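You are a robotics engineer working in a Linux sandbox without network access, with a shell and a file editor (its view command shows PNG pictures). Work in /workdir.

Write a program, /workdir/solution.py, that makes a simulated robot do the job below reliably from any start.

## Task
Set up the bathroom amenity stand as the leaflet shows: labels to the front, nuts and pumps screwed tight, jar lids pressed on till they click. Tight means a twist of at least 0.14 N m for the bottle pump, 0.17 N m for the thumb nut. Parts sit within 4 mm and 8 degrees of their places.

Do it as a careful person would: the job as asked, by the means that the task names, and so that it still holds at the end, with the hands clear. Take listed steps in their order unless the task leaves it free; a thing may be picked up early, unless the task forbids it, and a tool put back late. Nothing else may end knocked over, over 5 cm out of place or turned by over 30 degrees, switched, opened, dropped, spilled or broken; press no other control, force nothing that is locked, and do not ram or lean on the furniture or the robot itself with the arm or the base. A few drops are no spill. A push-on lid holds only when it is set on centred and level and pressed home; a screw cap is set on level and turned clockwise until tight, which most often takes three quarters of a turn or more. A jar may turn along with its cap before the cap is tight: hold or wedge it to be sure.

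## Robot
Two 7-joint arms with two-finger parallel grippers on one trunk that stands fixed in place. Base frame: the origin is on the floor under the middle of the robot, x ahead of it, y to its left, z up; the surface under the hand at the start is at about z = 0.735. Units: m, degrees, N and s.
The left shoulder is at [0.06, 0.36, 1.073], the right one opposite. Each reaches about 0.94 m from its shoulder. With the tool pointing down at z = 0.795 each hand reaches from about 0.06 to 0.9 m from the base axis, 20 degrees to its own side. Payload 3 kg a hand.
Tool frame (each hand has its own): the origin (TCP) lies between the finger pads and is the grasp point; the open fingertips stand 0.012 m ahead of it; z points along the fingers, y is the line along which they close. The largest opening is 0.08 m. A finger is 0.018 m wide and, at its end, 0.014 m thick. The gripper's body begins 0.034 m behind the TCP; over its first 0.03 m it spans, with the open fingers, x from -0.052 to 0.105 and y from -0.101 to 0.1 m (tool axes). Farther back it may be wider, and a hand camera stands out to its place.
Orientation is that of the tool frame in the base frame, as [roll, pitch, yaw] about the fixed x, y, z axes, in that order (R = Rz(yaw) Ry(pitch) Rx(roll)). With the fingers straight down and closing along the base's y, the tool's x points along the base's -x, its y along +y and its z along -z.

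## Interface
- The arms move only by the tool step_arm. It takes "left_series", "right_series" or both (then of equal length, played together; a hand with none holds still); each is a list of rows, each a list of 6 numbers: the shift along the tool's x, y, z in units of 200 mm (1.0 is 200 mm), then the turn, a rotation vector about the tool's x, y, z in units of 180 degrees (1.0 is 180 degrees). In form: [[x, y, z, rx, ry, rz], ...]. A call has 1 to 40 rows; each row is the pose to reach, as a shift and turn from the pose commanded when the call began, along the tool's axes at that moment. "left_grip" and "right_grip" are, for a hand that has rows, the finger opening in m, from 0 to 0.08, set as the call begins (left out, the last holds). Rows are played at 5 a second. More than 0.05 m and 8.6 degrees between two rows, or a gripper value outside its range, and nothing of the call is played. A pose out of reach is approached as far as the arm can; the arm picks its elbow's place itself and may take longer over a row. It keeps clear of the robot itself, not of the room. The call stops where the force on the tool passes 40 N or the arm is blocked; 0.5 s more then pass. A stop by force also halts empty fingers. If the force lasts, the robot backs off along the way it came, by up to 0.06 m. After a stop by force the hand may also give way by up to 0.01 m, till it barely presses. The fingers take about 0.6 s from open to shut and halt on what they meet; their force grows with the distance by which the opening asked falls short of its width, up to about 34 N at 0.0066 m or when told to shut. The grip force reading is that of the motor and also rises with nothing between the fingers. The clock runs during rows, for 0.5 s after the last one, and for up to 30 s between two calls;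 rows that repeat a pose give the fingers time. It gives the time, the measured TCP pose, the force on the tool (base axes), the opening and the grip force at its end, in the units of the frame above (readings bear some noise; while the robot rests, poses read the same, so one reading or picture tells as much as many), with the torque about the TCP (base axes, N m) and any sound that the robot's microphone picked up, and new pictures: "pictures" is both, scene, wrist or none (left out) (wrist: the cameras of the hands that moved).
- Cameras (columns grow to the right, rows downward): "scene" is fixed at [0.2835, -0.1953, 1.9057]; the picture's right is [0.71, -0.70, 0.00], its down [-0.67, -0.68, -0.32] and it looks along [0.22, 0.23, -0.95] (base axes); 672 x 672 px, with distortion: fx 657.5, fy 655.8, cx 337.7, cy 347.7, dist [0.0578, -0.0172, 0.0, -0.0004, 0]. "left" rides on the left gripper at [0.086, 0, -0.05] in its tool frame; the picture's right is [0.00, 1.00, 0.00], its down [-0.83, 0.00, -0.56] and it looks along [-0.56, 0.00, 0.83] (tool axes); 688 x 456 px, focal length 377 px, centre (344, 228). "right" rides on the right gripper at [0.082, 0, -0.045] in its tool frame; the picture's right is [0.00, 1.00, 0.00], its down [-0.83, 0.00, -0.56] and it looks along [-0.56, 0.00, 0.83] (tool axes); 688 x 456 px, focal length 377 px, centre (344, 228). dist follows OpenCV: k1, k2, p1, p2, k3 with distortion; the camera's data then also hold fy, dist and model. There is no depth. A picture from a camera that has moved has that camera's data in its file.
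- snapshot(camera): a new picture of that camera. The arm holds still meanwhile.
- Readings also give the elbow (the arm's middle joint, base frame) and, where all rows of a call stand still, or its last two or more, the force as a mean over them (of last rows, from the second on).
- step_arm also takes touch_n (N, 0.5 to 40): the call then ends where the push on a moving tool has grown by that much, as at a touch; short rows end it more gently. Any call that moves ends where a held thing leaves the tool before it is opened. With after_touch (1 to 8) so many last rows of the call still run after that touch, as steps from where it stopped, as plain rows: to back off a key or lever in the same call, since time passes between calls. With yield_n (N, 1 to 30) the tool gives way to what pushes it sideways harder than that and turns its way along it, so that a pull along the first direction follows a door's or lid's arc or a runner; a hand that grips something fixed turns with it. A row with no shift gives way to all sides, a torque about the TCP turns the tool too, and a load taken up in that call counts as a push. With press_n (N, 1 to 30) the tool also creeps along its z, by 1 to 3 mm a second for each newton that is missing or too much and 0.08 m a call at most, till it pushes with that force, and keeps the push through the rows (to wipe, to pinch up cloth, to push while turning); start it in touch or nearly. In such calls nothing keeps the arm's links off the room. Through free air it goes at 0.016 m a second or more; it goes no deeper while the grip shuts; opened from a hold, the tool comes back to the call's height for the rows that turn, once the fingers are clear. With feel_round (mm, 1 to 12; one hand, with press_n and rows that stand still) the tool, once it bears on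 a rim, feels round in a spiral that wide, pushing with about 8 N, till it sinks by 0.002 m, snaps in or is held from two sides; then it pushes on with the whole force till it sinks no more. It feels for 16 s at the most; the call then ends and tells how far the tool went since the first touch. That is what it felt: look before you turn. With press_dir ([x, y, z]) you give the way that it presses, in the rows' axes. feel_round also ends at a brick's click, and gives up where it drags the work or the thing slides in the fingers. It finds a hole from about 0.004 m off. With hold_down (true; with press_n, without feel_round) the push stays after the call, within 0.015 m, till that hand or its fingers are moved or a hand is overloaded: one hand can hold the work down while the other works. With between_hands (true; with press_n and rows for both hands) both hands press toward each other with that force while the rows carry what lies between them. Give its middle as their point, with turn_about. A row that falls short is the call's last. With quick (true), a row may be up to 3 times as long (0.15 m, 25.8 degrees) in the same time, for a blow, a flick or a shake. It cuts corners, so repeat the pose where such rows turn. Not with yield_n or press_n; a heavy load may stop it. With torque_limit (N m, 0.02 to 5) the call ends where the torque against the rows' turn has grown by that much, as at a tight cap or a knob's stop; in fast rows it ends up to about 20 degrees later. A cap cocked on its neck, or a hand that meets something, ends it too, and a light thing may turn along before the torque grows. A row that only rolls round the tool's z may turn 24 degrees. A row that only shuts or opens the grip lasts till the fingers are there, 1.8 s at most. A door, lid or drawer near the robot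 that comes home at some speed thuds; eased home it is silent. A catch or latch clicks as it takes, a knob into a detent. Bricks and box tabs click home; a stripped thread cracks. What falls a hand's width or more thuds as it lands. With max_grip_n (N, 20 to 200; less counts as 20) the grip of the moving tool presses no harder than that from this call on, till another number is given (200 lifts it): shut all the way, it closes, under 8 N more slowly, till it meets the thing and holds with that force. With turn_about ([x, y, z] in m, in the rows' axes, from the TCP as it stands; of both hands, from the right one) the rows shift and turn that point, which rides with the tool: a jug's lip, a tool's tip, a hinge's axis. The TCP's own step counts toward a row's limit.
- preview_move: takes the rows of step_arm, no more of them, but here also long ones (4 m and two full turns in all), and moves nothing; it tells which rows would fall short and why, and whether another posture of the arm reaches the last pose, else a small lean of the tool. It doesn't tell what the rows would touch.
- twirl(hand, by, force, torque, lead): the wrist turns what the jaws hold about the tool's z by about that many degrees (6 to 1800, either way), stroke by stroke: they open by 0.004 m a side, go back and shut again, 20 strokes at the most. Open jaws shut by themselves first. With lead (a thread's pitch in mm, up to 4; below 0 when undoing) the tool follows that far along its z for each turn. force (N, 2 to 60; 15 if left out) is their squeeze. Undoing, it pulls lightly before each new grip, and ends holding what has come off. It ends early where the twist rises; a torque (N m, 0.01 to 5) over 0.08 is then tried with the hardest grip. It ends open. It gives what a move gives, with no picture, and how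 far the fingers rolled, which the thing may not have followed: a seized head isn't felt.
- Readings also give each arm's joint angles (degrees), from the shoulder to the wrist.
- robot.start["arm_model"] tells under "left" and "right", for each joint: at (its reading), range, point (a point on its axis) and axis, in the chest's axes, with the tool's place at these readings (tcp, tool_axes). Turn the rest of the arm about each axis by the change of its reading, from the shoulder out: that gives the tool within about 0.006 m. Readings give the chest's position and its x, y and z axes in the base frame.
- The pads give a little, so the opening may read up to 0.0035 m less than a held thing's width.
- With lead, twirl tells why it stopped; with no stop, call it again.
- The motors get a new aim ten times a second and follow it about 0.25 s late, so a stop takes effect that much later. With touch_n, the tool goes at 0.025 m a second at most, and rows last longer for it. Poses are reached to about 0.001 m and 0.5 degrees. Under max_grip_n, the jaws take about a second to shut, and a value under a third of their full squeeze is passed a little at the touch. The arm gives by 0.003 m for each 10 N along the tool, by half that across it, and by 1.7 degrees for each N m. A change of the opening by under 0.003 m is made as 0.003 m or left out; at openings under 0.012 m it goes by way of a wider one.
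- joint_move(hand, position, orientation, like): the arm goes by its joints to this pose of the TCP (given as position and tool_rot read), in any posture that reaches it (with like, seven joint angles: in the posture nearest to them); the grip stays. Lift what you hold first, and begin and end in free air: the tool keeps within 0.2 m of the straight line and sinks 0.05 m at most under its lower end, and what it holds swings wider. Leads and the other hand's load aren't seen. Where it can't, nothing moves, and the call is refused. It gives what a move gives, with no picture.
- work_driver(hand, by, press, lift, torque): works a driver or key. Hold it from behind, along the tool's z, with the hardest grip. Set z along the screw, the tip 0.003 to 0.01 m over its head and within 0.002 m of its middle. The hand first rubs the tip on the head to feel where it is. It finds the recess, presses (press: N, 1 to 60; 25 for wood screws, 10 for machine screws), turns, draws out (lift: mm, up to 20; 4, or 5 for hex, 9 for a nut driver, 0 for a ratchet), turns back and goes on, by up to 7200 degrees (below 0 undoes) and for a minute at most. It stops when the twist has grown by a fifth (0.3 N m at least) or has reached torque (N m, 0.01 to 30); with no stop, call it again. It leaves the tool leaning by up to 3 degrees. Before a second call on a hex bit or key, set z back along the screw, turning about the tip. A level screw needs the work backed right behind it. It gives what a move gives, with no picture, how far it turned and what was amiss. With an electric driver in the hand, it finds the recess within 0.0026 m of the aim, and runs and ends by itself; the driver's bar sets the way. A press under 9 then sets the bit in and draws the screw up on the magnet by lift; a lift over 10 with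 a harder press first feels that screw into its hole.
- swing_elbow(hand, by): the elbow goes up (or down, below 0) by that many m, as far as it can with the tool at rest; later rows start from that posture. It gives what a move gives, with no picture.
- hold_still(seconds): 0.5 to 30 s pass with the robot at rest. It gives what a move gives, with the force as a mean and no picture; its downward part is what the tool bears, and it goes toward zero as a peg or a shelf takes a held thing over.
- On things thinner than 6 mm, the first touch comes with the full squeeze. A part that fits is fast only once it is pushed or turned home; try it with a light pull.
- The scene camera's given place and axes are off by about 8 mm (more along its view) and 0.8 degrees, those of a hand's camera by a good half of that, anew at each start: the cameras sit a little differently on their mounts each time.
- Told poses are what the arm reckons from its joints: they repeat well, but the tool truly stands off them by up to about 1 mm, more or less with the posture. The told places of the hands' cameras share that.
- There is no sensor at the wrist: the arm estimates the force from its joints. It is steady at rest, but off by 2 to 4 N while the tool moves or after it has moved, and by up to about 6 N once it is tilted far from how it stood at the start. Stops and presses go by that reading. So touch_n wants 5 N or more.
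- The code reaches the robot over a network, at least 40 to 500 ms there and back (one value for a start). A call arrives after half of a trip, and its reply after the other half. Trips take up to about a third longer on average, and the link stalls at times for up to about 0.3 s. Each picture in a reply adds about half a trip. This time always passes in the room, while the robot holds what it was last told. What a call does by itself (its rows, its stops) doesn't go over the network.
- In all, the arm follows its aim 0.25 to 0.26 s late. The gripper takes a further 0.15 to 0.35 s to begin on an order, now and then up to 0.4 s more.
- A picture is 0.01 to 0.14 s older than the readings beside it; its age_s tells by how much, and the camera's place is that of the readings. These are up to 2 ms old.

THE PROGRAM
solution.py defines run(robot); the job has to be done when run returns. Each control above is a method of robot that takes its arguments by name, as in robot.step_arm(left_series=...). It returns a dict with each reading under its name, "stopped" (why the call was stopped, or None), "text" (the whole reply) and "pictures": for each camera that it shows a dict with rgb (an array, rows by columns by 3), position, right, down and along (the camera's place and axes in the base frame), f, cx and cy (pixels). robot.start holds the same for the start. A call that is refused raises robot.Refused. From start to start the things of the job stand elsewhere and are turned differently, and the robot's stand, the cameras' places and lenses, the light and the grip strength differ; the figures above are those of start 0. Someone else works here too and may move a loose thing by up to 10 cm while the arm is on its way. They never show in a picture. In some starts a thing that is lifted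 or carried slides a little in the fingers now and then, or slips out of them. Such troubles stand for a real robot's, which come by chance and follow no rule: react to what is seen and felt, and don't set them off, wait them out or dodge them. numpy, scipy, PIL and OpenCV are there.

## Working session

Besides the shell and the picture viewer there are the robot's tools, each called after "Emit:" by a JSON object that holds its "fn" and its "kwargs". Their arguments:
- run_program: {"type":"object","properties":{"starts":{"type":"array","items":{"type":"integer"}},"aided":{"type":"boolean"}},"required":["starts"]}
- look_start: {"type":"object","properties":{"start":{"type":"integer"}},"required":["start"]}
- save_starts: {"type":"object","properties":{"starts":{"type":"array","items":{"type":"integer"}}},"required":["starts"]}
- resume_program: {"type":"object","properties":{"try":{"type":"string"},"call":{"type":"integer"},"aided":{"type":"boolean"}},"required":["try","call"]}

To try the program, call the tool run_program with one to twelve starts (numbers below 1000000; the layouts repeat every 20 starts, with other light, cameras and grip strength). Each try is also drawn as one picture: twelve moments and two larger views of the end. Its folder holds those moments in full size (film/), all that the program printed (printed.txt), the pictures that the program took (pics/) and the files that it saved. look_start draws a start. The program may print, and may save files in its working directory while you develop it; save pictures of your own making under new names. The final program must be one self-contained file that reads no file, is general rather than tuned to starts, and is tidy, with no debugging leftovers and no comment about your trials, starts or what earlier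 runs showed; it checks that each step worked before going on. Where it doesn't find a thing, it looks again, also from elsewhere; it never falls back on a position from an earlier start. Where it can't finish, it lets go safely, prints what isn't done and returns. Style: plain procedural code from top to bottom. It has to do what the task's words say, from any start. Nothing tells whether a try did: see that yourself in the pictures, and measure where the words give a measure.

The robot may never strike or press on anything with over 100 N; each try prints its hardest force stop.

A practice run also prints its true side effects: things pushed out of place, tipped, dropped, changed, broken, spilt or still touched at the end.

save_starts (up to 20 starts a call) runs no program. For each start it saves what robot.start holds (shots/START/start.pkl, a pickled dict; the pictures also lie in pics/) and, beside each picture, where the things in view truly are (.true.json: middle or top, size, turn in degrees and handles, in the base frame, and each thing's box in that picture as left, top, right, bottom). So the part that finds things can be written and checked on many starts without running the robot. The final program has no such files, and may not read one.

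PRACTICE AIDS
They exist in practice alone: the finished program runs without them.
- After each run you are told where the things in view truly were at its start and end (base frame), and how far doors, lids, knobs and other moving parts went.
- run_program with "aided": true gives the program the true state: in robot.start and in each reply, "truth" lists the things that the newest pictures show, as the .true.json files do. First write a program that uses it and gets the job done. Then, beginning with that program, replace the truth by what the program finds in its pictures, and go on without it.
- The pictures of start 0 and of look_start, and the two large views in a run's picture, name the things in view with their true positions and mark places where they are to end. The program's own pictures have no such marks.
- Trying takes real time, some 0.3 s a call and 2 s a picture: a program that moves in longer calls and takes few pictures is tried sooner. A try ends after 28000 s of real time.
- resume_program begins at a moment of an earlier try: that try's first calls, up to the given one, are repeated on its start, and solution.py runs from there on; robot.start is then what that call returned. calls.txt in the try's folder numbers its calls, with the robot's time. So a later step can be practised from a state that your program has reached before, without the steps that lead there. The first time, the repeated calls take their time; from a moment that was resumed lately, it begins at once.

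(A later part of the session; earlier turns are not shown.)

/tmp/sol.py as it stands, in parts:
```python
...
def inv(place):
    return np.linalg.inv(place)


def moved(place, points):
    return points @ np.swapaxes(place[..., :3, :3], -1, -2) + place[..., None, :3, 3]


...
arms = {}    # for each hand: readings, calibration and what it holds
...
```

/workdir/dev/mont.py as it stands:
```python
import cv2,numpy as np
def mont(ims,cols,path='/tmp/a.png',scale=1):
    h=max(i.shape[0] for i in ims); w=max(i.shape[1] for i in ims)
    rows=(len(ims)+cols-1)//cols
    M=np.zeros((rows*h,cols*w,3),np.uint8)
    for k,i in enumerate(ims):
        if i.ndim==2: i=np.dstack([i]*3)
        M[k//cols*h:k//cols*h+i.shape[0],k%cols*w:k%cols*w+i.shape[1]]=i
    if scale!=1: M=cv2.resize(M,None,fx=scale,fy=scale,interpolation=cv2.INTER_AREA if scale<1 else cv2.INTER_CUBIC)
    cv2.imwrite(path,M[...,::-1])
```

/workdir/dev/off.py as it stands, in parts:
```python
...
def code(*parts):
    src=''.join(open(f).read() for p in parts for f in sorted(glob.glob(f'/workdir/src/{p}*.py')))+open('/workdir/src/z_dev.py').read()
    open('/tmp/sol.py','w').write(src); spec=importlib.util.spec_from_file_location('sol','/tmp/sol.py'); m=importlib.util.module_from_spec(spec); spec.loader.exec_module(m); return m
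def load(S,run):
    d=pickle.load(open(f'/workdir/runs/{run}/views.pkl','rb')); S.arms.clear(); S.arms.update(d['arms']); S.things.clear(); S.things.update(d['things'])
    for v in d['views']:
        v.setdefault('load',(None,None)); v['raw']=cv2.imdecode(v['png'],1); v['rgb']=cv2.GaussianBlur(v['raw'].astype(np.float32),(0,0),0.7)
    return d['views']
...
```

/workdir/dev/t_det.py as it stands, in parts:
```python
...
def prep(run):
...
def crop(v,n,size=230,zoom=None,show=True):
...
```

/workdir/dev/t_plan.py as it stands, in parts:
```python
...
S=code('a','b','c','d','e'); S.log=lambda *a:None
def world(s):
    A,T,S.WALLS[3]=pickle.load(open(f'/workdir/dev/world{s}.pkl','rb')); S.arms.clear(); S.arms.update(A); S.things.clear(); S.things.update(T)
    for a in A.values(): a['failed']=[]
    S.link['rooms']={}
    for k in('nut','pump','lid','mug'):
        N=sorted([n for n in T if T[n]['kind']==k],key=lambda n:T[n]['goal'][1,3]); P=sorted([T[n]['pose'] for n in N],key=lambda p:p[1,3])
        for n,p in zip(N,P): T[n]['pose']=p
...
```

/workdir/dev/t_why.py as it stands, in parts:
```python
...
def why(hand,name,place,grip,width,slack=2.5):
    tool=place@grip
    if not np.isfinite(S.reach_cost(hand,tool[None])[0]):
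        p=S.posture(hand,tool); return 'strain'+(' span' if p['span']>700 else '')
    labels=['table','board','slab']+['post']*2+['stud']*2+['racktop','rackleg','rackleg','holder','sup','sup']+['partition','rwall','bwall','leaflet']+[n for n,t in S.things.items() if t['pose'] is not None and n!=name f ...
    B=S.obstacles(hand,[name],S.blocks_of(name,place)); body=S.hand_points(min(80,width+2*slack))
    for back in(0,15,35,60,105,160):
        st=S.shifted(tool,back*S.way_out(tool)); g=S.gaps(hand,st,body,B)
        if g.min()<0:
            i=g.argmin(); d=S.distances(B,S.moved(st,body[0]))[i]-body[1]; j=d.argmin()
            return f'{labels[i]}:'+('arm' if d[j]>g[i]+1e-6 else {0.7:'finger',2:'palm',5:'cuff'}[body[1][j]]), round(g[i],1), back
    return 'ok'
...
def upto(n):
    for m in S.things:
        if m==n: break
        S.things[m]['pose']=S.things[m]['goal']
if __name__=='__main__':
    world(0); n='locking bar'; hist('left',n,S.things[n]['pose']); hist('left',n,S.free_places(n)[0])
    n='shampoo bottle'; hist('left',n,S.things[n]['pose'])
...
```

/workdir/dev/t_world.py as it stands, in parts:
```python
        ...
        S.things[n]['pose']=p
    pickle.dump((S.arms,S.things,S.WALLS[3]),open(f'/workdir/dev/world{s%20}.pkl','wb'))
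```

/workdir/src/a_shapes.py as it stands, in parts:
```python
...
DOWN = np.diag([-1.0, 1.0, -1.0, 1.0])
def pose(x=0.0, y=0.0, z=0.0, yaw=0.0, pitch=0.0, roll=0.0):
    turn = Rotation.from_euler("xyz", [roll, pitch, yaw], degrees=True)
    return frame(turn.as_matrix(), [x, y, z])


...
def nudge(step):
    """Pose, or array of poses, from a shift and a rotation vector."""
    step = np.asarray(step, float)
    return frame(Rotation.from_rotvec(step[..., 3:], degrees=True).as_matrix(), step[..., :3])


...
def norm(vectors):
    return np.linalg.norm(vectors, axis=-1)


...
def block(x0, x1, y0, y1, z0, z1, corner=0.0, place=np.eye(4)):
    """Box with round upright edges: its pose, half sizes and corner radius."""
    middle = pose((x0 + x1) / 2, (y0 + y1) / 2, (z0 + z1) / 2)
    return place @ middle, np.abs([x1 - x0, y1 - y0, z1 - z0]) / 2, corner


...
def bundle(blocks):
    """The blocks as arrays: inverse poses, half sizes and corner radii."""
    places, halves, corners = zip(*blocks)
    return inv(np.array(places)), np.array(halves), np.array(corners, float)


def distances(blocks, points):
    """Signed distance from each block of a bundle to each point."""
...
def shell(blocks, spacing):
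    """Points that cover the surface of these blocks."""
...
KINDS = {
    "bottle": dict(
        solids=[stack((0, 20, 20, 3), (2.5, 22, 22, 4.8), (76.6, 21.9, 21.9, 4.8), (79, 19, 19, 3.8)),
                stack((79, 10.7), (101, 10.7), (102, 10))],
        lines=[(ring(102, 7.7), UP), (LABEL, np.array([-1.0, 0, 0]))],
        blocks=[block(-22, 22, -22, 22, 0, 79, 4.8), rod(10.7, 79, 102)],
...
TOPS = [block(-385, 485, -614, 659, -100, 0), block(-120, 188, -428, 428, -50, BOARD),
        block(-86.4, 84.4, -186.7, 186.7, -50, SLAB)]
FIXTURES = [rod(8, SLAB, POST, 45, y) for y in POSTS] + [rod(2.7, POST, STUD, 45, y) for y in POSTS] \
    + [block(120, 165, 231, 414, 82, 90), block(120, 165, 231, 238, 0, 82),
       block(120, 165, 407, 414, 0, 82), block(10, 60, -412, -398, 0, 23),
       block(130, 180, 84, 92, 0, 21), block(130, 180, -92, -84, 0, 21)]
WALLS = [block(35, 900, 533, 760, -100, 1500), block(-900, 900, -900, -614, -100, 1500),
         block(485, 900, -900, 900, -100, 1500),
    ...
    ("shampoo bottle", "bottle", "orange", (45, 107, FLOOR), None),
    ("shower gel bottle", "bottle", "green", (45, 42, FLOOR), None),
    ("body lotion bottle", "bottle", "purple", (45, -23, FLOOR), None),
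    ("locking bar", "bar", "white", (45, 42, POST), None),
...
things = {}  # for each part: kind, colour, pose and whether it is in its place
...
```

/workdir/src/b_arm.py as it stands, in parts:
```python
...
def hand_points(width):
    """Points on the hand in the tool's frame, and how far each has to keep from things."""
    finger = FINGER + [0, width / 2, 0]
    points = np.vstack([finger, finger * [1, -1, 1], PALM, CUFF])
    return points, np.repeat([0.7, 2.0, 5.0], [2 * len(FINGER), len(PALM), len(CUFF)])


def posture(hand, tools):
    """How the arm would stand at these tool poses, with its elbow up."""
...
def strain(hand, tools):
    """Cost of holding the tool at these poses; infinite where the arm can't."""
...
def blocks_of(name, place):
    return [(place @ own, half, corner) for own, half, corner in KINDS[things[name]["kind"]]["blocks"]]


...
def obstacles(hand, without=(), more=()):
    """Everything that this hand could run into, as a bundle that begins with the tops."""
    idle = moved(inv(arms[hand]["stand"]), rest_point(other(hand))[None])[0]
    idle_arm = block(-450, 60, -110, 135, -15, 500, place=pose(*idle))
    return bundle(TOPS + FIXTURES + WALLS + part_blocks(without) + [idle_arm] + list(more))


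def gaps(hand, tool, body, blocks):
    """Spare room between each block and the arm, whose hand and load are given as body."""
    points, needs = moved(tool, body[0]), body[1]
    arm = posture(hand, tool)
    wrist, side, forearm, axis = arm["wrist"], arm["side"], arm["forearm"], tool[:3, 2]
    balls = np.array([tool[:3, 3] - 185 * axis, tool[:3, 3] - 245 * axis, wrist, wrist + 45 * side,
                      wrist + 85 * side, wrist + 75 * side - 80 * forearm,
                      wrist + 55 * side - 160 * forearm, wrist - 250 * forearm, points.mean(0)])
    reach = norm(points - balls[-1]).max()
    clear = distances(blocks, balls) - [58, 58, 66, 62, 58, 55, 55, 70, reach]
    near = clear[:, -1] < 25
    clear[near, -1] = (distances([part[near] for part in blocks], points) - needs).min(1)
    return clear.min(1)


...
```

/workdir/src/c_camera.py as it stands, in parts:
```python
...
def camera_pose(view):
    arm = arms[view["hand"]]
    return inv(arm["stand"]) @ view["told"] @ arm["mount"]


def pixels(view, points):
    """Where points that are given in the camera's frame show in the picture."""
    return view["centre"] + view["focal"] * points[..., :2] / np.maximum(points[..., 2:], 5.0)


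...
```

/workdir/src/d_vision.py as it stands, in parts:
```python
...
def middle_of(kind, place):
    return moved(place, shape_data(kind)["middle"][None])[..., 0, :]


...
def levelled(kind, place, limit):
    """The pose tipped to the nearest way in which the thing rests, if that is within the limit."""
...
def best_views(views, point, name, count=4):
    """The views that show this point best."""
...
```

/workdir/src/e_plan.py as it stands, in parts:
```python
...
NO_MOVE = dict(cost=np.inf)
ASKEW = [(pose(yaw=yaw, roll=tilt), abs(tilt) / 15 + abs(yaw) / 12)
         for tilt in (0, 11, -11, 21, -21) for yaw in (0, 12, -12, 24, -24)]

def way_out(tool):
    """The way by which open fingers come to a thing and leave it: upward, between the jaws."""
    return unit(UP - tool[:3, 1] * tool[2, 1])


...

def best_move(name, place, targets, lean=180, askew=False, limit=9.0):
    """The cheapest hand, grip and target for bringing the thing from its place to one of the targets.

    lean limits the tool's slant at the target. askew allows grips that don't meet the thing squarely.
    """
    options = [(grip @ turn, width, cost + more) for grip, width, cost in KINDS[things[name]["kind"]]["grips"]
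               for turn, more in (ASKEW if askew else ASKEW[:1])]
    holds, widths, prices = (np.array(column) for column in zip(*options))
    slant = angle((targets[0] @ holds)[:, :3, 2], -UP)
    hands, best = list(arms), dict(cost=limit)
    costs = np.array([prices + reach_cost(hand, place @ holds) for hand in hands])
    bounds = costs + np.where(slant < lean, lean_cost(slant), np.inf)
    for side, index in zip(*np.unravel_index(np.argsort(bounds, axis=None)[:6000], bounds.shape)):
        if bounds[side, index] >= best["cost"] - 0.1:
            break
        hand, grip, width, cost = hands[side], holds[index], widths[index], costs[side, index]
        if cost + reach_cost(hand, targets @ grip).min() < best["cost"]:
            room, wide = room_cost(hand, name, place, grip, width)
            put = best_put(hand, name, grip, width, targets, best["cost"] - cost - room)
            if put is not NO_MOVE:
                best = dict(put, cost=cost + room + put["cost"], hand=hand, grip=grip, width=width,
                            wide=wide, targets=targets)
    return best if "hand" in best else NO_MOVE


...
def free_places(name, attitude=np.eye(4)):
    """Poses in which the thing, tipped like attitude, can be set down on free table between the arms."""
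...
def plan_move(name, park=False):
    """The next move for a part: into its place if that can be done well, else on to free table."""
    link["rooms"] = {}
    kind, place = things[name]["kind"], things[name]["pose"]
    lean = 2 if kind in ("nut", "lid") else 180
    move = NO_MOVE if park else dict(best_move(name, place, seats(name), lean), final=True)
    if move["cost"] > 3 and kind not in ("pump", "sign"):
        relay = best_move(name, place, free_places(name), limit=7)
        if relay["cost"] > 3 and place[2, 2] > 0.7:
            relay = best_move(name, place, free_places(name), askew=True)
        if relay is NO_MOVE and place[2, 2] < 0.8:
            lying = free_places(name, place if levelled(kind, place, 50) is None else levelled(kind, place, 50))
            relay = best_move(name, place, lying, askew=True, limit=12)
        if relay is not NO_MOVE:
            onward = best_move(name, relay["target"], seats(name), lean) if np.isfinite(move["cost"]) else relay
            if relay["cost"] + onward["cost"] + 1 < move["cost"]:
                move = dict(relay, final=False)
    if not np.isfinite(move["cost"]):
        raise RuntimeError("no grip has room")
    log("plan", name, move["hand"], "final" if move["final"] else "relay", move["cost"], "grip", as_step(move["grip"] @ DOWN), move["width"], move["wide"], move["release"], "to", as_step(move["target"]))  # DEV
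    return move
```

```bash
cd /workdir; python3 - <<'E'
p='src/b_arm.py'; s=open(p).read()
s=s.replace("wrist + 85 * side, wrist + 75 * side - 80 * forearm","wrist + 80 * side, wrist + 72 * side - 80 * forearm")
open(p,'w').write(s)
p='src/e_plan.py'; s=open(p).read()
a=s.index('ASKEW = '); b=s.index('def way_out')
s=s[:a]+'\n\n'+s[b:]
s=s.replace('''def best_move(name, place, targets, lean=180, askew=False, limit=9.0):
    """The cheapest hand, grip and target for bringing the thing from its place to one of the targets.

    lean limits the tool's slant at the target. askew allows grips that don't meet the thing squarely.
    """
    options = [(grip @ turn, width, cost + more) for grip, width, cost in KINDS[things[name]["kind"]]["grips"]
               for turn, more in (ASKEW if askew else ASKEW[:1])]
    holds, widths, prices = (np.array(column) for column in zip(*options))
''','''def askew_grips(name, place):
    """Grips for a thing that is far off or hemmed in: the usual ones, shifted and tipped to gain room."""
    holds, widths, prices = (np.array(column) for column in zip(*KINDS[things[name]["kind"]]["grips"]))
    bounds, random, found = np.array([5, 1e-6, 2.5, 22, 7, 27]), np.random.default_rng(2), []
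    for hand in arms:
        blocks = obstacles(hand, [name], blocks_of(name, place))

        def rate(index, change):
            askew = np.abs(change[[3, 5]])
            width = widths[index] / np.cos(np.radians(norm(askew))) + 0.33 * askew.sum()
            tool = place @ holds[index] @ nudge(change)
            room = gaps(hand, tool, hand_points(width + 5), blocks)
            room[:len(TOPS)] += 3 * np.clip(room[:len(TOPS)], 0, 3)
            room[-len(KINDS[things[name]["kind"]]["blocks"]):] *= 6
            cost = strain(hand, tool) + askew.sum() / 15 + prices[index]
            return min(room.min(), 9) - 1.5 * cost - 50 * (width > 74), index, change, width

        indices, changes = random.integers(len(holds), size=30000), random.uniform(-bounds, bounds, (30000, 6))
        costs = strain(hand, place @ holds[indices] @ nudge(changes))
        tries = [rate(indices[k], changes[k]) for k in np.flatnonzero(costs < 4.5)[:900]]
        for best in sorted(tries, key=lambda entry: -entry[0])[:7]:
            for spread in np.geomspace(0.35, 0.05, 130):
                change = np.clip(best[2] + spread * bounds * random.normal(size=6), -bounds, bounds)
                best = max(best, rate(best[1], change), key=lambda entry: entry[0])
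            _, index, change, width = best
            found.append((holds[index] @ nudge(change), width, prices[index] + np.abs(change[[3, 5]]).sum() / 15))
    return found


def best_move(name, place, targets, lean=180, more=(), limit=9.0):
    """The cheapest hand, grip and target for bringing the thing from its place to one of the targets.

    lean limits the tool's slant at the target; more holds grips beside the usual ones.
    """
    options = KINDS[things[name]["kind"]]["grips"] + list(more)
    holds, widths, prices = (np.array(column) for column in zip(*options))
''')
a=s.index('        relay = best_move(name, place, free_places(name), limit=7)'); b=s.index('        if relay is not NO_MOVE:')
s=s[:a]+'''        relay = best_move(name, place, free_places(name), limit=6.5)
        if relay["cost"] > 3 and (relay is NO_MOVE or place[2, 2] > 0.9):
            lying = levelled(kind, place, 50)
            targets = free_places(name, place if lying is None else lying)
            relay = best_move(name, place, targets, more=askew_grips(name, place), limit=14)
'''+s[b:]
open(p,'w').write(s)
E
cd dev; cat > /tmp/w.py <<'E'
import sys; sys.path.insert(0,'/workdir/dev')
from t_why import *
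for s,n in ((3,'locking bar'),(2,'locking bar'),(2,'body lotion bottle'),(8,'body lotion bottle'),(6,'shower gel bottle')):
    world(s)
    if 'bottle' in n: upto(n)
    t0=time.time(); P=S.things[n]['pose']; G=S.askew_grips(n,P); print(s,n,round(time.time()-t0))
    for g,w,c in G[:7]+G[7:][:2]:
        h='left' if 'bottle' in n or G.index(G[0])==0 and any(g is x[0] for x in G[:7]) and np.isfinite(S.strain('left',P@g)) else 'right'
        T=P@g; B=S.obstacles(h,[n]); print('  ',h,T[:3,3],'z',(T[:3,2]*100).round(),'x',(T[:3,0]*100).round(),round(w),round(c,1),'room',S.gaps(h,T,S.hand_points(w+5),B)[3:].min().round(1),why(h,n,P,g,w))
E
python3 /tmp/w.py | sed 's/np.float64//g'
```

```text
3 locking bar 3
   right [154.2  -0.1  33.8] z [ 21.  11. -97.] x [  1. -99. -11.] 43 0.8 room 13.3 ok
   right [154.2  -3.2  35.4] z [ 23.  11. -97.] x [ -0. -99. -12.] 44 1.2 room 10.7 ok
   right [154.2  -2.3  34.1] z [ 18.  11. -98.] x [  1. -99. -11.] 42 0.7 room 11.8 ok
   right [154.2   0.6  32.8] z [ 16.  20. -97.] x [  1. -98. -20.] 42 0.9 room 9.0 ok
   right [154.2   3.6  32.4] z [ 17.  20. -97.] x [  0. -98. -20.] 42 1.1 room 11.6 ok
   right [154.2 -20.5  35. ] z [ 18.   0. -98.] x [  -1. -100.   -0.] 42 1.6 room 9.1 ok
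   right [154.2  -1.2  35.3] z [ 24.   6. -97.] x [  -1. -100.   -6.] 44 1.2 room 17.5 ok
2 locking bar 5
   left [154.   18.   38.1] z [ 34. -20. -92.] x [  1.  98. -20.] 48 2.1 room 17.2 ok
   left [154.   21.4  35.9] z [ 28. -31. -91.] x [ -1.  95. -33.] 45 1.7 room 4.7 ok
   left [154.   22.1  36.4] z [ 28. -32. -91.] x [ -6.  94. -34.] 46 1.9 room 5.1 ok
   left [154.   23.2  37. ] z [ 32. -19. -93.] x [ -4.  98. -22.] 47 2.1 room 19.4 ok
   left [154.   15.4  37.6] z [ 32. -28. -90.] x [  3.  96. -29.] 47 1.9 room 4.9 ok
   left [154.   23.2  36.1] z [ 28. -31. -91.] x [-11.  93. -35.] 47 2.1 room 6.2 ok
   left [154.   19.9  37.1] z [ 28. -31. -91.] x [ -2.  94. -33.] 45 1.8 room 4.8 ok
   right [154.    1.2  37. ] z [ 30.  14. -95.] x [  3. -99. -13.] 46 1.6 room 8.8 ok
   right [154.   -1.1  34. ] z [ 26.  21. -94.] x [-19. -95. -26.] 49 2.0 room 14.6 ok
2 body lotion bottle 3
   left [167.8 453.5  23.6] z [  8.  39. -92.] x [-2. 92. 39.] 46 1.3 room -5.8 ('racktop:palm', (-5.8), 0)
   left [167.8 441.8  39.7] z [  0.  26. -97.] x [-6. 96. 26.] 45 2.0 room -7.0 ('shampoo pump:palm', (-7.0), 0)
   left [167.8 459.5  29.9] z [ 11.  46. -88.] x [-1. 89. 46.] 47 1.6 room -5.9 ('shampoo pump:palm', (-5.9), 0)
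   left [167.8 487.2  31.8] z [  3.  45. -89.] x [-16. -88. -45.] 48 1.7 room -4.7 ('racktop:palm', (-4.7), 0)
   left [167.8 445.7  38.5] z [  2.  32. -95.] x [ -4. -95. -32.] 45 2.0 room -4.9 ('racktop:palm', (-4.9), 0)
   left [167.8 460.6  33.7] z [ 19.  48. -86.] x [-1. 87. 48.] 49 1.9 room -6.5 ('shampoo pump:cuff', (-6.5), 0)
   left [167.8 448.4  38.4] z [  2.  32. -95.] x [-20.  93.  31.] 49 2.6 room -5.8 ('racktop:palm', (-5.8), 0)
8 body lotion bottle 3
   left [132.2 443.3  39.6] z [ 22.  35. -91.] x [ 1. 93. 36.] 50 2.7 room -5.4 ('racktop:palm', (-5.4), 0)
   left [132.2 445.   28.3] z [-11.  34. -93.] x [-2. 94. 35.] 47 1.9 room -7.7 ('shampoo pump:palm', (-7.7), 0)
   left [132.2 448.2  37.7] z [ -2.  32. -95.] x [-30. -91. -30.] 52 3.0 room -5.5 ('racktop:palm', (-5.5), 0)
   left [132.2 452.9  34.5] z [ 24.  40. -88.] x [ 3. 91. 42.] 51 2.4 room -5.5 ('racktop:palm', (-5.5), 0)
   left [132.2 450.3  41.3] z [ 22.  38. -90.] x [ 1. 92. 39.] 50 2.7 room -5.4 ('racktop:palm', (-5.4), 0)
   left [132.2 456.7  24.6] z [ -1.  42. -91.] x [-1. 91. 42.] 44 1.0 room -6.0 ('shampoo pump:cuff', (-6.0), 0)
   left [132.2 460.3  31.3] z [ 38.  42. -82.] x [ 6. 88. 48.] 56 2.9 room -5.8 ('racktop:palm', (-5.8), 0)
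6 shower gel bottle 3
   left [ 70.2 450.5  22.7] z [   6.   -6. -100.] x [  -0. -100.    6.] 45 1.2 room 9.5 ok
   left [ 70.2 452.7  32.4] z [   8.   -2. -100.] x [  -1. -100.    2.] 46 1.8 room 9.0 ok
   left [ 70.2 465.2  21.3] z [ 13.   7. -99.] x [  -2. -100.   -8.] 47 1.2 room 9.0 ok
   left [ 70.2 473.7  29.6] z [ 11.   7. -99.] x [   1. -100.   -7.] 46 1.2 room 7.3 ok
   left [ 70.2 460.8  40.9] z [   8.   -2. -100.] x [  -1. -100.    2.] 46 1.8 room 9.6 ok
   left [ 70.2 460.3  29.9] z [ 29.  46. -84.] x [-15.  89.  44.] 55 2.8 room 0.2 ok
   left [ 70.2 480.1  31.6] z [ 26.  23. -94.] x [-45.  89.   9.] 65 3.6 room 1.0 ok
```

```bash
cd /workdir; python3 - <<'E'
p='src/a_shapes.py'; s=open(p).read()
s=s.replace('''    + [block(120, 165, 231, 414, 82, 90), block(120, 165, 231, 238, 0, 82),
       block(120, 165, 407, 414, 0, 82), block(10, 60, -412, -398, 0, 23),
''','''    + [block(120, 165, 231, 414, 0, 90), block(10, 60, -412, -398, 0, 23),
''')
open(p,'w').write(s)
E
cd dev; sed -i "s/'racktop','rackleg','rackleg'/'rack'/" t_why.py; cat > /tmp/w.py <<'E'
import sys; sys.path.insert(0,'/workdir/dev')
from t_why import *
from scipy.optimize import differential_evolution as de
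s=int(sys.argv[1]); n='body lotion bottle'; world(s); upto(n); P=S.things[n]['pose']; x0=P[0,3]; B=S.obstacles('left',[n])
print([(m,t['pose'][:3,3].round()) for m,t in S.things.items() if t['pose'][1,3]>300])
def tool(p,flip): return S.pose(x0,p[0],p[1])@S.pose(roll=p[2])@S.pose(yaw=flip)@S.DOWN@S.nudge([0,0,0,p[3],0,0])@S.pose(yaw=p[4])
for name,zr,yr,w in(('grip',(22,48),40,62),('press',(55,57),90,0)):
  for flip in(90,270):
    def f(p):
        T=tool(p,flip); a=S.posture('left',T); return -min(S.gaps('left',T,S.hand_points(w),B).min(),(713-a['span']))
    r=de(f,[(436,503),zr,(-10,60),(-30,30) if w else (-60,60),(-yr,yr)],maxiter=45,popsize=14,seed=1,polish=False,tol=0)
    T=tool(r.x,flip); g=S.gaps('left',T,S.hand_points(w),B)
    print(s,name,flip,round(-r.fun,1),r.x,'z',(T[:3,2]*100).round(),'x',(T[:3,0]*100).round(),'span',S.posture('left',T)['span'].round(),[(int(i),g[i].round(1)) for i in np.argsort(g)[:4]])
E
(OMP_NUM_THREADS=1 python3 /tmp/w.py 2 >/tmp/d1.txt & OMP_NUM_THREADS=1 python3 /tmp/w.py 8 > /tmp/d2.txt; wait); cat /tmp/d1.txt /tmp/d2.txt | sed 's/np.float64//g'
cat > /tmp/v.py <<'E'
import sys; sys.path.insert(0,'/workdir/dev')
from t_det import *
ims=[]
for run,s in (('008_start102',2),('009_start108',8)):
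    V=prep(run); A,T,_=pickle.load(open(f'/workdir/dev/world{s}.pkl','rb')); S.things.clear(); S.things.update(T); n='body lotion bottle'
    for v in S.best_views(V,S.middle_of('bottle',T[n]['pose']),n,3): ims.append(crop(v,n,size=420,zoom=1.6))
mont(ims,3)
E
python3 /tmp/v.py
```

```text
[('body lotion bottle', array([168., 430.,  22.])), ('left thumb nut', array([-56., 400.,   9.])), ('right thumb nut', array([-56., 345.,   9.])), ('shampoo pump', array([144., 385.,  90.])), ('shower gel pump', array([144., 323.,  90.]))]
2 grip 90 1.5 [450.   46.    0.2  29.9  28.4] z [ 50.   0. -87.] x [-41. -88. -24.] span 636.0 [(11, (1.5)), (7, (1.6)), (24, (12.5)), (0, (12.7))]
2 grip 270 -7.0 [476.6  42.5  33.    0.1 -21.1] z [ -0.  54. -84.] x [-36.  78.  51.] span 716.0 [(22, (-7.0)), (23, (-6.9)), (7, (-6.9)), (24, (-6.8))]
2 press 90 4.5 [447.4  57.   -2.5  46.9  25.8] z [ 73.  -3. -68.] x [-30. -91. -28.] span 619.0 [(11, (4.5)), (7, (4.6)), (0, (4.6)), (23, (12.3))]
2 press 270 -3.7 [462.5  56.9  25.8   1.6 -18.6] z [ -3.  44. -90.] x [-32.  85.  42.] span 717.0 [(11, (-3.7)), (7, (-3.7)), (24, (-2.0)), (23, (-1.2))]Traceback (most recent call last):
  File "/tmp/w.py", line 4, in <module>
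    s=int(sys.argv[1]); n='body lotion bottle'; world(s); upto(n); P=S.things[n]['pose']; x0=P[0,3]; B=S.obstacles('left',[n])
                                                ~~~~~^^^
  File "/workdir/dev/t_plan.py", line 5, in world
    A,T,S.WALLS[3]=pickle.load(open(f'/workdir/dev/world{s}.pkl','rb')); S.arms.clear(); S.arms.update(A); S.things.clear(); S.things.update(T)
        ^^^^^^^
AttributeError: module 'sol' has no attribute 'WALLS'
```

View /tmp/a.png

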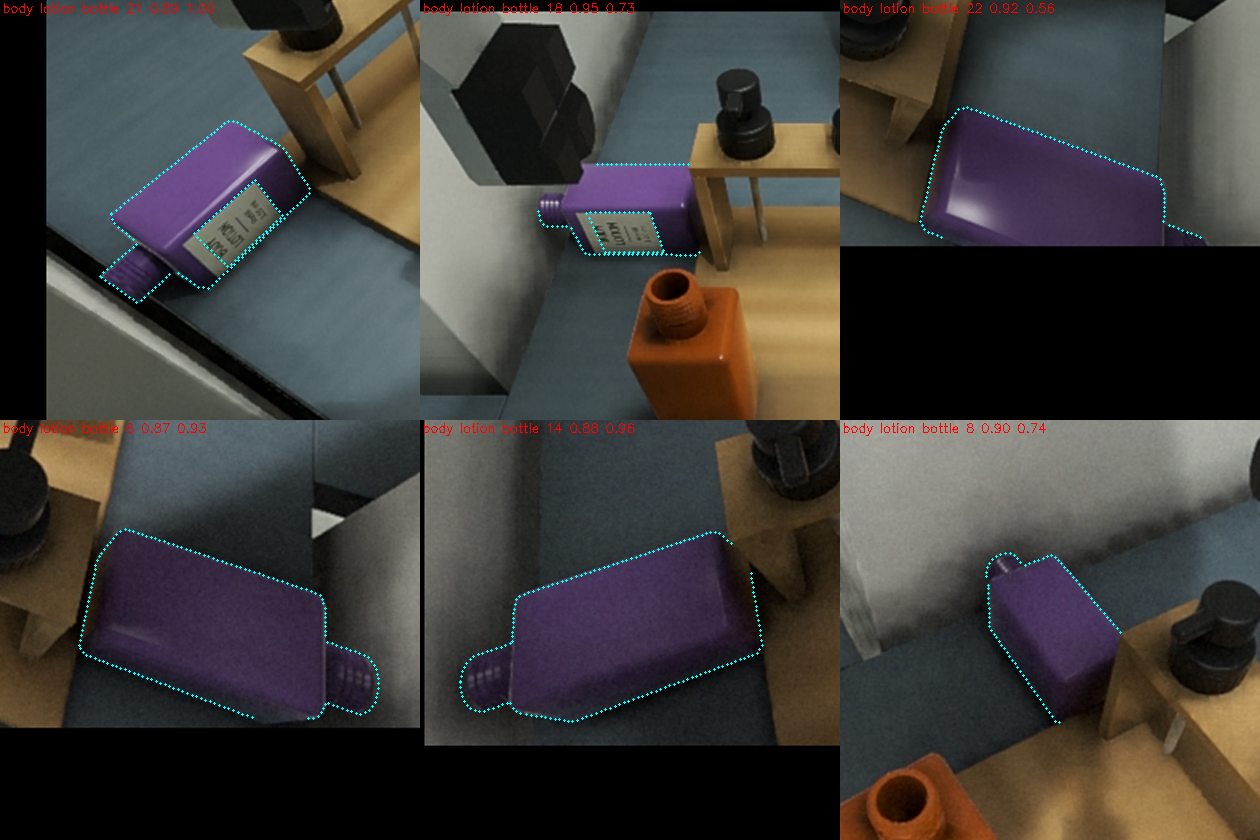

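```bash
cd /workdir/dev; sed -i "s#open('/tmp/sol.py','w').write(src); spec=importlib.util.spec_from_file_location('sol','/tmp/sol.py')#f=f'/tmp/sol{os.getpid()}.py'; open(f,'w').write(src); spec=importlib.util.spec_from_file_location('sol',f)#" off.py; cat > /tmp/v.py <<'E'
import sys; sys.path.insert(0,'/workdir/dev')
from t_det import *
ims=[]
def line(im,v,a,b,c):
    P=np.linspace(a,b,60); L=S.moved(S.inv(S.camera_pose(v)),P)
    for u in S.pixels(v,L[L[:,2]>20]): cv2.circle(im,(int(round(u[0])),int(round(u[1]))),0,c,2)
for run,ids in (('008_start102',(21,18,22)),('009_start108',(6,14,8))):
    V=prep(run)
    for i in ids:
        v=V[i]; im=np.clip(v['raw']*S.arms[v['hand']]['gain']*1.3,0,255).astype(np.uint8)
        line(im,v,(35,533,0),(400,533,0),(255,0,0)); line(im,v,(35,533,0),(35,533,400),(255,0,0)); line(im,v,(35,560,0),(400,560,0),(255,255,0))
        for z in(9,90):
            for a,b in(((120,231),(120,414)),((120,414),(165,414)),((165,414),(165,231))): line(im,v,(*a,z),(*b,z),(0,255,0))
        ims.append(im); print(i,S.camera_pose(v)[:3,3].round())
mont(ims,3,scale=.9)
E
python3 /tmp/v.py
```

```text
21 [-112.  532.  295.]
18 [-148.  326.  295.]
22 [225. 394. 294.]
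6 [213. 387. 281.]
14 [ 32. 362. 285.]
8 [  8. 299. 281.]
```

View /tmp/a.png

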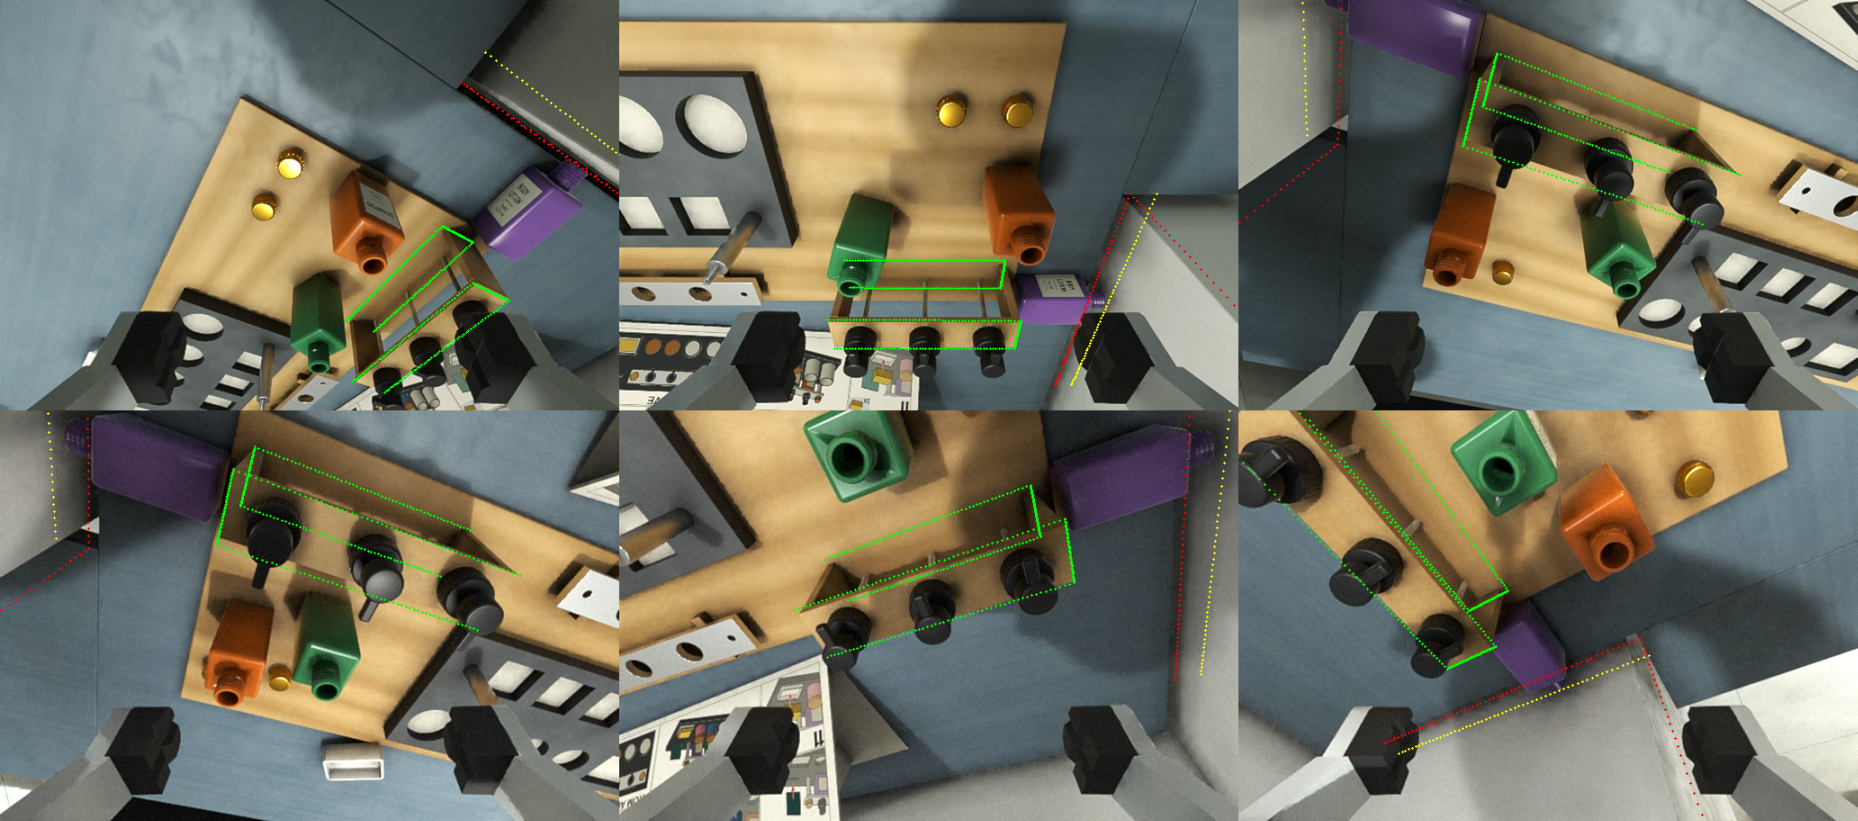

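```bash
cd /workdir/dev; cat > /tmp/v.py <<'E'
import sys; sys.path.insert(0,'/workdir/dev')
from t_det import *
ims=[]
for run,ids in (('008_start102',(21,18,22)),('009_start108',(8,)),('008_start100',(21,18)),('008_start107',(21,18))):
    V=prep(run)
    for i in ids:
        v=V[i]
        # rectify the plane x=35: columns y 510..590, rows z 260..-20
        yy,zz=np.meshgrid(np.arange(510,590,.4),np.arange(240,-20,-.5)); P=np.c_[0*yy.ravel()+35,yy.ravel(),zz.ravel()]
        u=S.pixels(v,S.moved(S.inv(S.camera_pose(v)),P)).reshape(*yy.shape,2).astype(np.float32)
        im=np.clip(cv2.remap(v['raw'],u,None,cv2.INTER_CUBIC)*S.arms[v['hand']]['gain']*1.3,0,255).astype(np.uint8)
        for y in(530,540,550,560): im[::12,int((y-510)/.4)]=(255,0,0)
        im[480,::6]=(255,0,0); cv2.putText(im,str(S.camera_pose(v)[:2,3].round()),(2,14),0,.5,(255,0,0),1)
        ims.append(im)
mont(ims,8)
E
python3 /tmp/v.py
```

```text
(no output)
```

View /tmp/a.png

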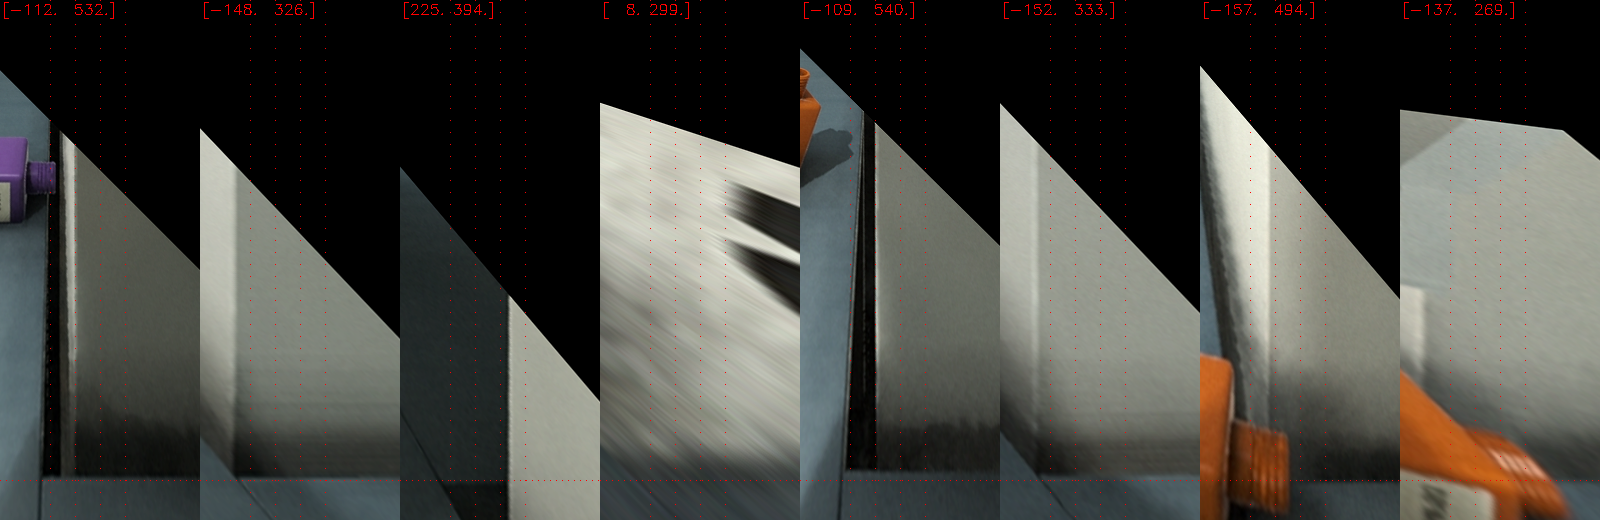

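```bash
cd /workdir; sed -i 's/block(35, 900, 533, 760, -100, 1500)/block(48, 900, 540, 760, -100, 1500)/; s/block(120, 165, 231, 414, 0, 90)/block(120, 170, 231, 414, 0, 90)/' src/a_shapes.py; cd dev; cat > /tmp/w.py <<'E'
import sys; sys.path.insert(0,'/workdir/dev')
from t_why import *
from scipy.optimize import differential_evolution as de
s=int(sys.argv[1]); n='body lotion bottle'; world(s); upto(n); P=S.things[n]['pose']; x0=P[0,3]; B=S.obstacles('left',[n]); own=S.bundle(S.blocks_of(n,P))
def tool(p,flip): return S.pose(x0+p[5],p[0],p[1])@S.pose(roll=p[2])@S.pose(yaw=flip)@S.DOWN@S.nudge([0,0,0,p[3],0,0])@S.pose(yaw=p[4])
def width(T):
    # least opening at which the fingers are free, and where they touch
    for w in range(44,80,3):
        F=S.FINGER+[0,w/2,0]; A,Bq=S.moved(T,F),S.moved(T,F*[1,-1,1])
        if S.distances(own,np.vstack([A,Bq])).min()>0: return w,max(A[:,2].min(),Bq[:,2].min()),min(A[:,1].max(),Bq[:,1].max())
    return 99,0,0
for depth in (36,30):
  for flip in(90,270):
    def f(p):
        T=tool(p,flip); a=S.posture('left',T); w,tip,yy=width(T)
        return -min(S.gaps('left',T,S.hand_points(min(w+5,80)),B).min(),(713-a['span']),2*(depth+3-tip),74+3-w,yy-442)
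    r=de(f,[(436,503),(15,48),(-20,60),(-40,40),(-45,45),(-8,8)],maxiter=60,popsize=12,seed=1,polish=False,tol=0)
    T=tool(r.x,flip); g=S.gaps('left',T,S.hand_points(width(T)[0]+5),B)
    print(s,depth,flip,round(-r.fun,1),r.x,'z',(T[:3,2]*100).round(),'x',(T[:3,0]*100).round(),'y',(T[:3,1]*100).round(),'w',np.round(width(T)),'span',S.posture('left',T)['span'].round(),[(int(i),g[i].round(1)) for i in np.argsort(g)[:4]])
E
(OMP_NUM_THREADS=1 python3 /tmp/w.py 2 >/tmp/d1.txt & OMP_NUM_THREADS=1 python3 /tmp/w.py 8 > /tmp/d2.txt; wait); cat /tmp/d1.txt /tmp/d2.txt | sed 's/np.float64//g'
```

```text
2 36 90 -0.9 [501.2  45.3  29.    2.3 -11.    6.2] z [  4.  48. -87.] x [ 19. -86. -47.] y [-98. -15. -13.] w [ 62.  34. 510.] span 713.0 [(23, (-0.9)), (11, (-0.8)), (7, (0.3)), (24, (1.6))]
2 36 270 -4.8 [463.5  47.8  22.8  -1.  -16.3   7.6] z [  2.  39. -92.] x [-28.  89.  37.] y [96. 25. 12.] w [ 68.  37. 468.] span 716.0 [(23, (-4.8)), (11, (-4.7)), (7, (-4.7)), (24, (-2.9))]
2 30 90 0.0 [460.3  46.   16.9  -0.2 -13.1   0.3] z [ -0.  29. -96.] x [ 23. -93. -28.] y [-97. -22.  -6.] w [ 50.  33. 467.] span 713.0 [(23, (0.1)), (7, (0.1)), (11, (0.1)), (24, (1.0))]
2 30 270 -6.0 [487.4  42.7  27.4   2.8 -36.9  -5.4] z [ -5.  46. -89.] x [-60.  70.  39.] y [80. 55. 24.] w [ 65.  36. 482.] span 718.0 [(7, (-6.0)), (11, (-5.9)), (23, (-5.6)), (24, (0.3))]
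8 36 90 10.7 [459.1  37.1  -3.   17.6  12.6  -3.9] z [ 30.  -5. -95.] x [-21. -98.  -2.] y [-93.  20. -31.] w [ 56.  34. 468.] span 573.0 [(0, (10.8)), (11, (10.8)), (7, (11.1)), (24, (19.0))]
8 36 270 -1.6 [462.1  38.2  29.7 -33.9  -3.9  -6.7] z [ 56.  41. -72.] x [-6. 89. 46.] y [ 83. -22.  52.] w [ 56.  40. 469.] span 568.0 [(7, (-1.6)), (11, (-1.2)), (23, (-0.8)), (0, (-0.1))]
8 30 90 7.8 [451.5  33.4  -5.   15.8  12.1  -3. ] z [ 27.  -8. -96.] x [-20. -98.   3.] y [-94.  19. -28.] w [ 56.  29. 462.] span 579.0 [(0, (7.8)), (11, (7.9)), (7, (7.9)), (24, (17.3))]
8 30 270 -2.6 [463.4  36.   27.5 -26.8   0.4  -7.7] z [ 45.  41. -79.] x [ 1. 89. 46.] y [ 89. -21.  40.] w [ 62.  34. 470.] span 572.0 [(7, (-2.6)), (24, (-2.4)), (11, (-2.3)), (23, (-1.4))]
```

```bash
cd /workdir/dev; python3 - <<'E'
s=open('/tmp/w.py').read()
s=s.replace("for depth in (36,30):\n  for flip in(90,270):","for depth,flip,tb,yb in [(int(sys.argv[2]),90,(12,40),(0,45)),(int(sys.argv[2]),90,(-10,15),(-45,0)),(int(sys.argv[2]),90,(10,40),(35,70))]:\n  if 1:").replace("(-40,40),(-45,45)","tb,yb").replace("maxiter=60","maxiter=90")
open('/tmp/w.py','w').write(s)
E
(OMP_NUM_THREADS=1 python3 /tmp/w.py 2 34 >/tmp/d1.txt & OMP_NUM_THREADS=1 python3 /tmp/w.py 2 29 > /tmp/d2.txt; wait); cat /tmp/d1.txt /tmp/d2.txt | sed 's/np.float64//g'
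```

```text
2 34 90 3.0 [458.4  36.2   2.5  24.   27.5  -7. ] z [ 41.   4. -91.] x [-42. -88. -23.] y [-81.  48. -34.] w [ 74.  35. 451.] span 642.0 [(7, (3.1)), (0, (3.9)), (11, (4.0)), (23, (10.2))]
2 34 90 0.7 [461.2  47.9  17.5   0.4 -13.    2.1] z [  1.  30. -95.] x [ 22. -93. -29.] y [-97. -21.  -7.] w [ 56.  35. 467.] span 712.0 [(23, (0.7)), (11, (0.8)), (7, (0.8)), (24, (1.5))]
2 34 90 -0.1 [459.2  39.7   4.7  24.9  35.   -4.2] z [ 42.   7. -90.] x [-52. -80. -31.] y [-74.  60. -30.] w [ 77.  37. 444.] span 642.0 [(11, (-0.1)), (7, (-0.1)), (24, (7.4)), (0, (8.6))]
2 29 90 1.7 [455.   32.7   0.1  22.2  29.3  -6.4] z [ 38.   0. -93.] x [-45. -87. -19.] y [-81.  49. -33.] w [ 71.  31. 448.] span 648.0 [(0, (1.7)), (7, (1.7)), (11, (1.8)), (23, (8.8))]
2 29 90 -0.4 [502.8  43.7  29.4   1.7 -11.6   4.3] z [  3.  49. -87.] x [ 20. -86. -48.] y [-98. -16. -12.] w [ 59.  32. 512.] span 713.0 [(11, (-0.4)), (24, (-0.4)), (23, (-0.2)), (7, (0.0))]
2 29 90 -0.8 [457.5  35.5   3.   23.1  35.   -5.6] z [ 39.   5. -92.] x [-53. -81. -27.] y [-75.  59. -29.] w [ 74.  32. 445.] span 645.0 [(7, (-0.8)), (11, (-0.7)), (0, (5.3)), (23, (7.6))]
```

```bash
cd /workdir; python3 - <<'E'
p='src/e_plan.py'; s=open(p).read()
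a=s.index('def askew_grips'); b=s.index('def best_move')
s=s[:a]+'''def askew_grips(name, place):
    """Grips for a thing that is far off or hemmed in: the usual ones, shifted and tipped to gain room."""
    kind, random, found = KINDS[things[name]["kind"]], np.random.default_rng(2), []
    holds, _, prices = (np.array(column) for column in zip(*kind["grips"]))
    bounds, skin = np.array([6, 0.01, 6, 26, 8, 32]), shell(kind["blocks"], 2.5)

    def squeeze(index, change):
        """The changed grip, centred on the thing; its width; how much narrower it is 5 mm less deep."""
        grip = holds[index] @ nudge(change)
        x, y, z = moved(inv(grip), skin).T
        beside = [3 * (np.maximum(np.abs(x) - 9, 0) + np.maximum(z - tip, 0)) for tip in (12.5, 7.5)]
        (left, right), less = [np.array([(y - off).max(), (-y - off).max()]) for off in beside]
        return grip @ pose(y=(left - right) / 2), left + right, (np.array([left, right]) - less).max()

    def wants(change, index, hand, blocks):
        grip, width, taper = squeeze(index, change)
        room = gaps(hand, place @ grip, hand_points(width + 5), blocks)
        tops, own, others = room[:len(TOPS)], room[-len(kind["blocks"]):], room[len(TOPS):-len(kind["blocks"])]
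        short = np.r_[7 - others, 2 * (3 - tops), 3 * (0.7 - own), 2 * (taper - 4), 2 * (width - 70),
                      2 * (posture(hand, place @ grip)["span"] - 704)]
        return np.r_[np.maximum(short, 0), change / bounds * [1, 0, 1, 1.6, 0.5, 1.6], prices[index]]

    for hand in arms:
        blocks = obstacles(hand, [name], blocks_of(name, place))
        indices, changes = random.integers(len(holds), size=30000), random.uniform(-bounds, bounds, (30000, 6))
        able = np.flatnonzero(strain(hand, place @ holds[indices] @ nudge(changes)) < 3.5)[:1200]
        for k in sorted(able, key=lambda k: norm(wants(changes[k], indices[k], hand, blocks)))[:16]:
            fit = least_squares(lambda step: wants(step - 50, indices[k], hand, blocks), changes[k] + 50,
                                bounds=(50 - bounds, 50 + bounds), diff_step=1e-4, x_scale=bounds, max_nfev=25)
            grip, width, taper = squeeze(indices[k], fit.x - 50)
            if taper < 6 and width < 74:
                found.append((grip, width, prices[indices[k]] + np.abs(fit.x[[3, 5]] - 50).sum() / 15))
    return found


'''+s[b:]
s=s.replace("(left, right), less = [np","full, less = [np").replace("return grip @ pose(y=(left - right) / 2), left + right, (np.array([left, right]) - less).max()","return grip @ pose(y=(full[0] - full[1]) / 2), full.sum(), (full - less).max()")
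open(p,'w').write(s)
E
cd dev; cat > /tmp/w.py <<'E'
import sys; sys.path.insert(0,'/workdir/dev')
from t_why import *
for s,n in ((2,'locking bar'),(2,'body lotion bottle'),(8,'body lotion bottle'),(6,'shower gel bottle')):
    world(s)
    if 'bottle' in n: upto(n)
    t0=time.time(); P=S.things[n]['pose']; G=S.askew_grips(n,P); print(s,n,round(time.time()-t0),len(G)); o=[]
    for g,w,c in G:
        T=P@g; h='left' if np.isfinite(S.strain('left',T)) else 'right'
        B=S.obstacles(h,[n]); o.append((-S.gaps(h,T,S.hand_points(w+5),B)[3:].min().round(1),h,str(T[:3,3]),'z',str((T[:3,2]*100).round()),'x',str((T[:3,0]*100).round()),round(w),round(c,1),str(why(h,n,P,g,w))))
    for x in sorted(o)[:5]: print('  ',*x)
E
OMP_NUM_THREADS=1 python3 /tmp/w.py | sed 's/np.float64//g'
```

```text
2 locking bar 9 31
   -18.7 right [150.9  -0.   34.6] z [ 31.  20. -93.] x [-46. -83. -33.] 56 3.4 ok
   -10.4 right [151.4  19.9  33.9] z [ 32.  38. -87.] x [-30. -83. -47.] 49 3.2 ok
   -9.4 right [151.4  -0.1  34.5] z [ 28.  30. -91.] x [-23. -90. -37.] 46 2.4 ok
   -9.2 right [151.2 -19.6  34.2] z [ 26.  19. -95.] x [-30. -92. -26.] 47 3.2 ok
   -8.4 right [150.7  21.9  35.2] z [ 31.  39. -87.] x [-19. -87. -46.] 45 2.6 ok
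2 body lotion bottle 5 15
   -2.5 right [164.6 458.   38.7] z [ 37.  -9. -92.] x [ 42. -87.  25.] 63 5.0 strain span
   -1.5 right [164.8 458.6  35.2] z [ 37.  -9. -93.] x [ 45. -85.  26.] 67 4.7 strain span
   0.3 left [163.5 447.6  34.3] z [ 37.  -4. -93.] x [-44. -89. -14.] 63 4.7 ('rack:palm', (-0.3), 0)
   0.7 left [163.3 458.6  42.5] z [ 39.   2. -92.] x [-48. -85. -22.] 65 5.1 ('partition:arm', (-0.7), 0)
   1.5 right [165.1 469.8  33.7] z [ 37.  -5. -93.] x [ 43. -88.  21.] 66 4.4 strain span
8 body lotion bottle 5 16
   -7.2 left [129.8 466.4  32.4] z [ 37.   4. -93.] x [-26. -95. -15.] 58 3.6 ok
   -7.0 left [129.3 466.7  38.1] z [ 31.  -0. -95.] x [-17. -98.  -5.] 52 3.4 ok
   -7.0 left [130.2 469.8  32.2] z [ 32.  -0. -95.] x [-18. -98.  -6.] 54 3.0 ok
   -7.0 left [130.6 453.2  30.7] z [ 34.  -0. -94.] x [-17. -98.  -6.] 54 3.4 ok
   -7.0 left [130.9 455.2  30.8] z [ 28.  -7. -96.] x [-26. -97.  -1.] 55 3.5 ok
6 shower gel bottle 6 16
   -16.5 right [ 69.7 477.5  32.6] z [ 13.  20. -97.] x [ -3. -98. -21.] 47 1.4 strain span
   -11.9 right [ 70.3 480.9  23.7] z [ 18.  24. -95.] x [-16. -95. -27.] 53 1.6 strain span
   -7.5 left [ 69.3 449.   39.2] z [ 12.  22. -97.] x [-37.  92.  16.] 55 3.7 ok
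   -7.0 left [ 66.6 459.8  39.4] z [ 28.  30. -91.] x [-27.  94.  22.] 53 3.7 ok
   -7.0 left [ 67.5 446.4  40.6] z [ 19.  42. -89.] x [-32.  88.  35.] 52 3.8 ok
```

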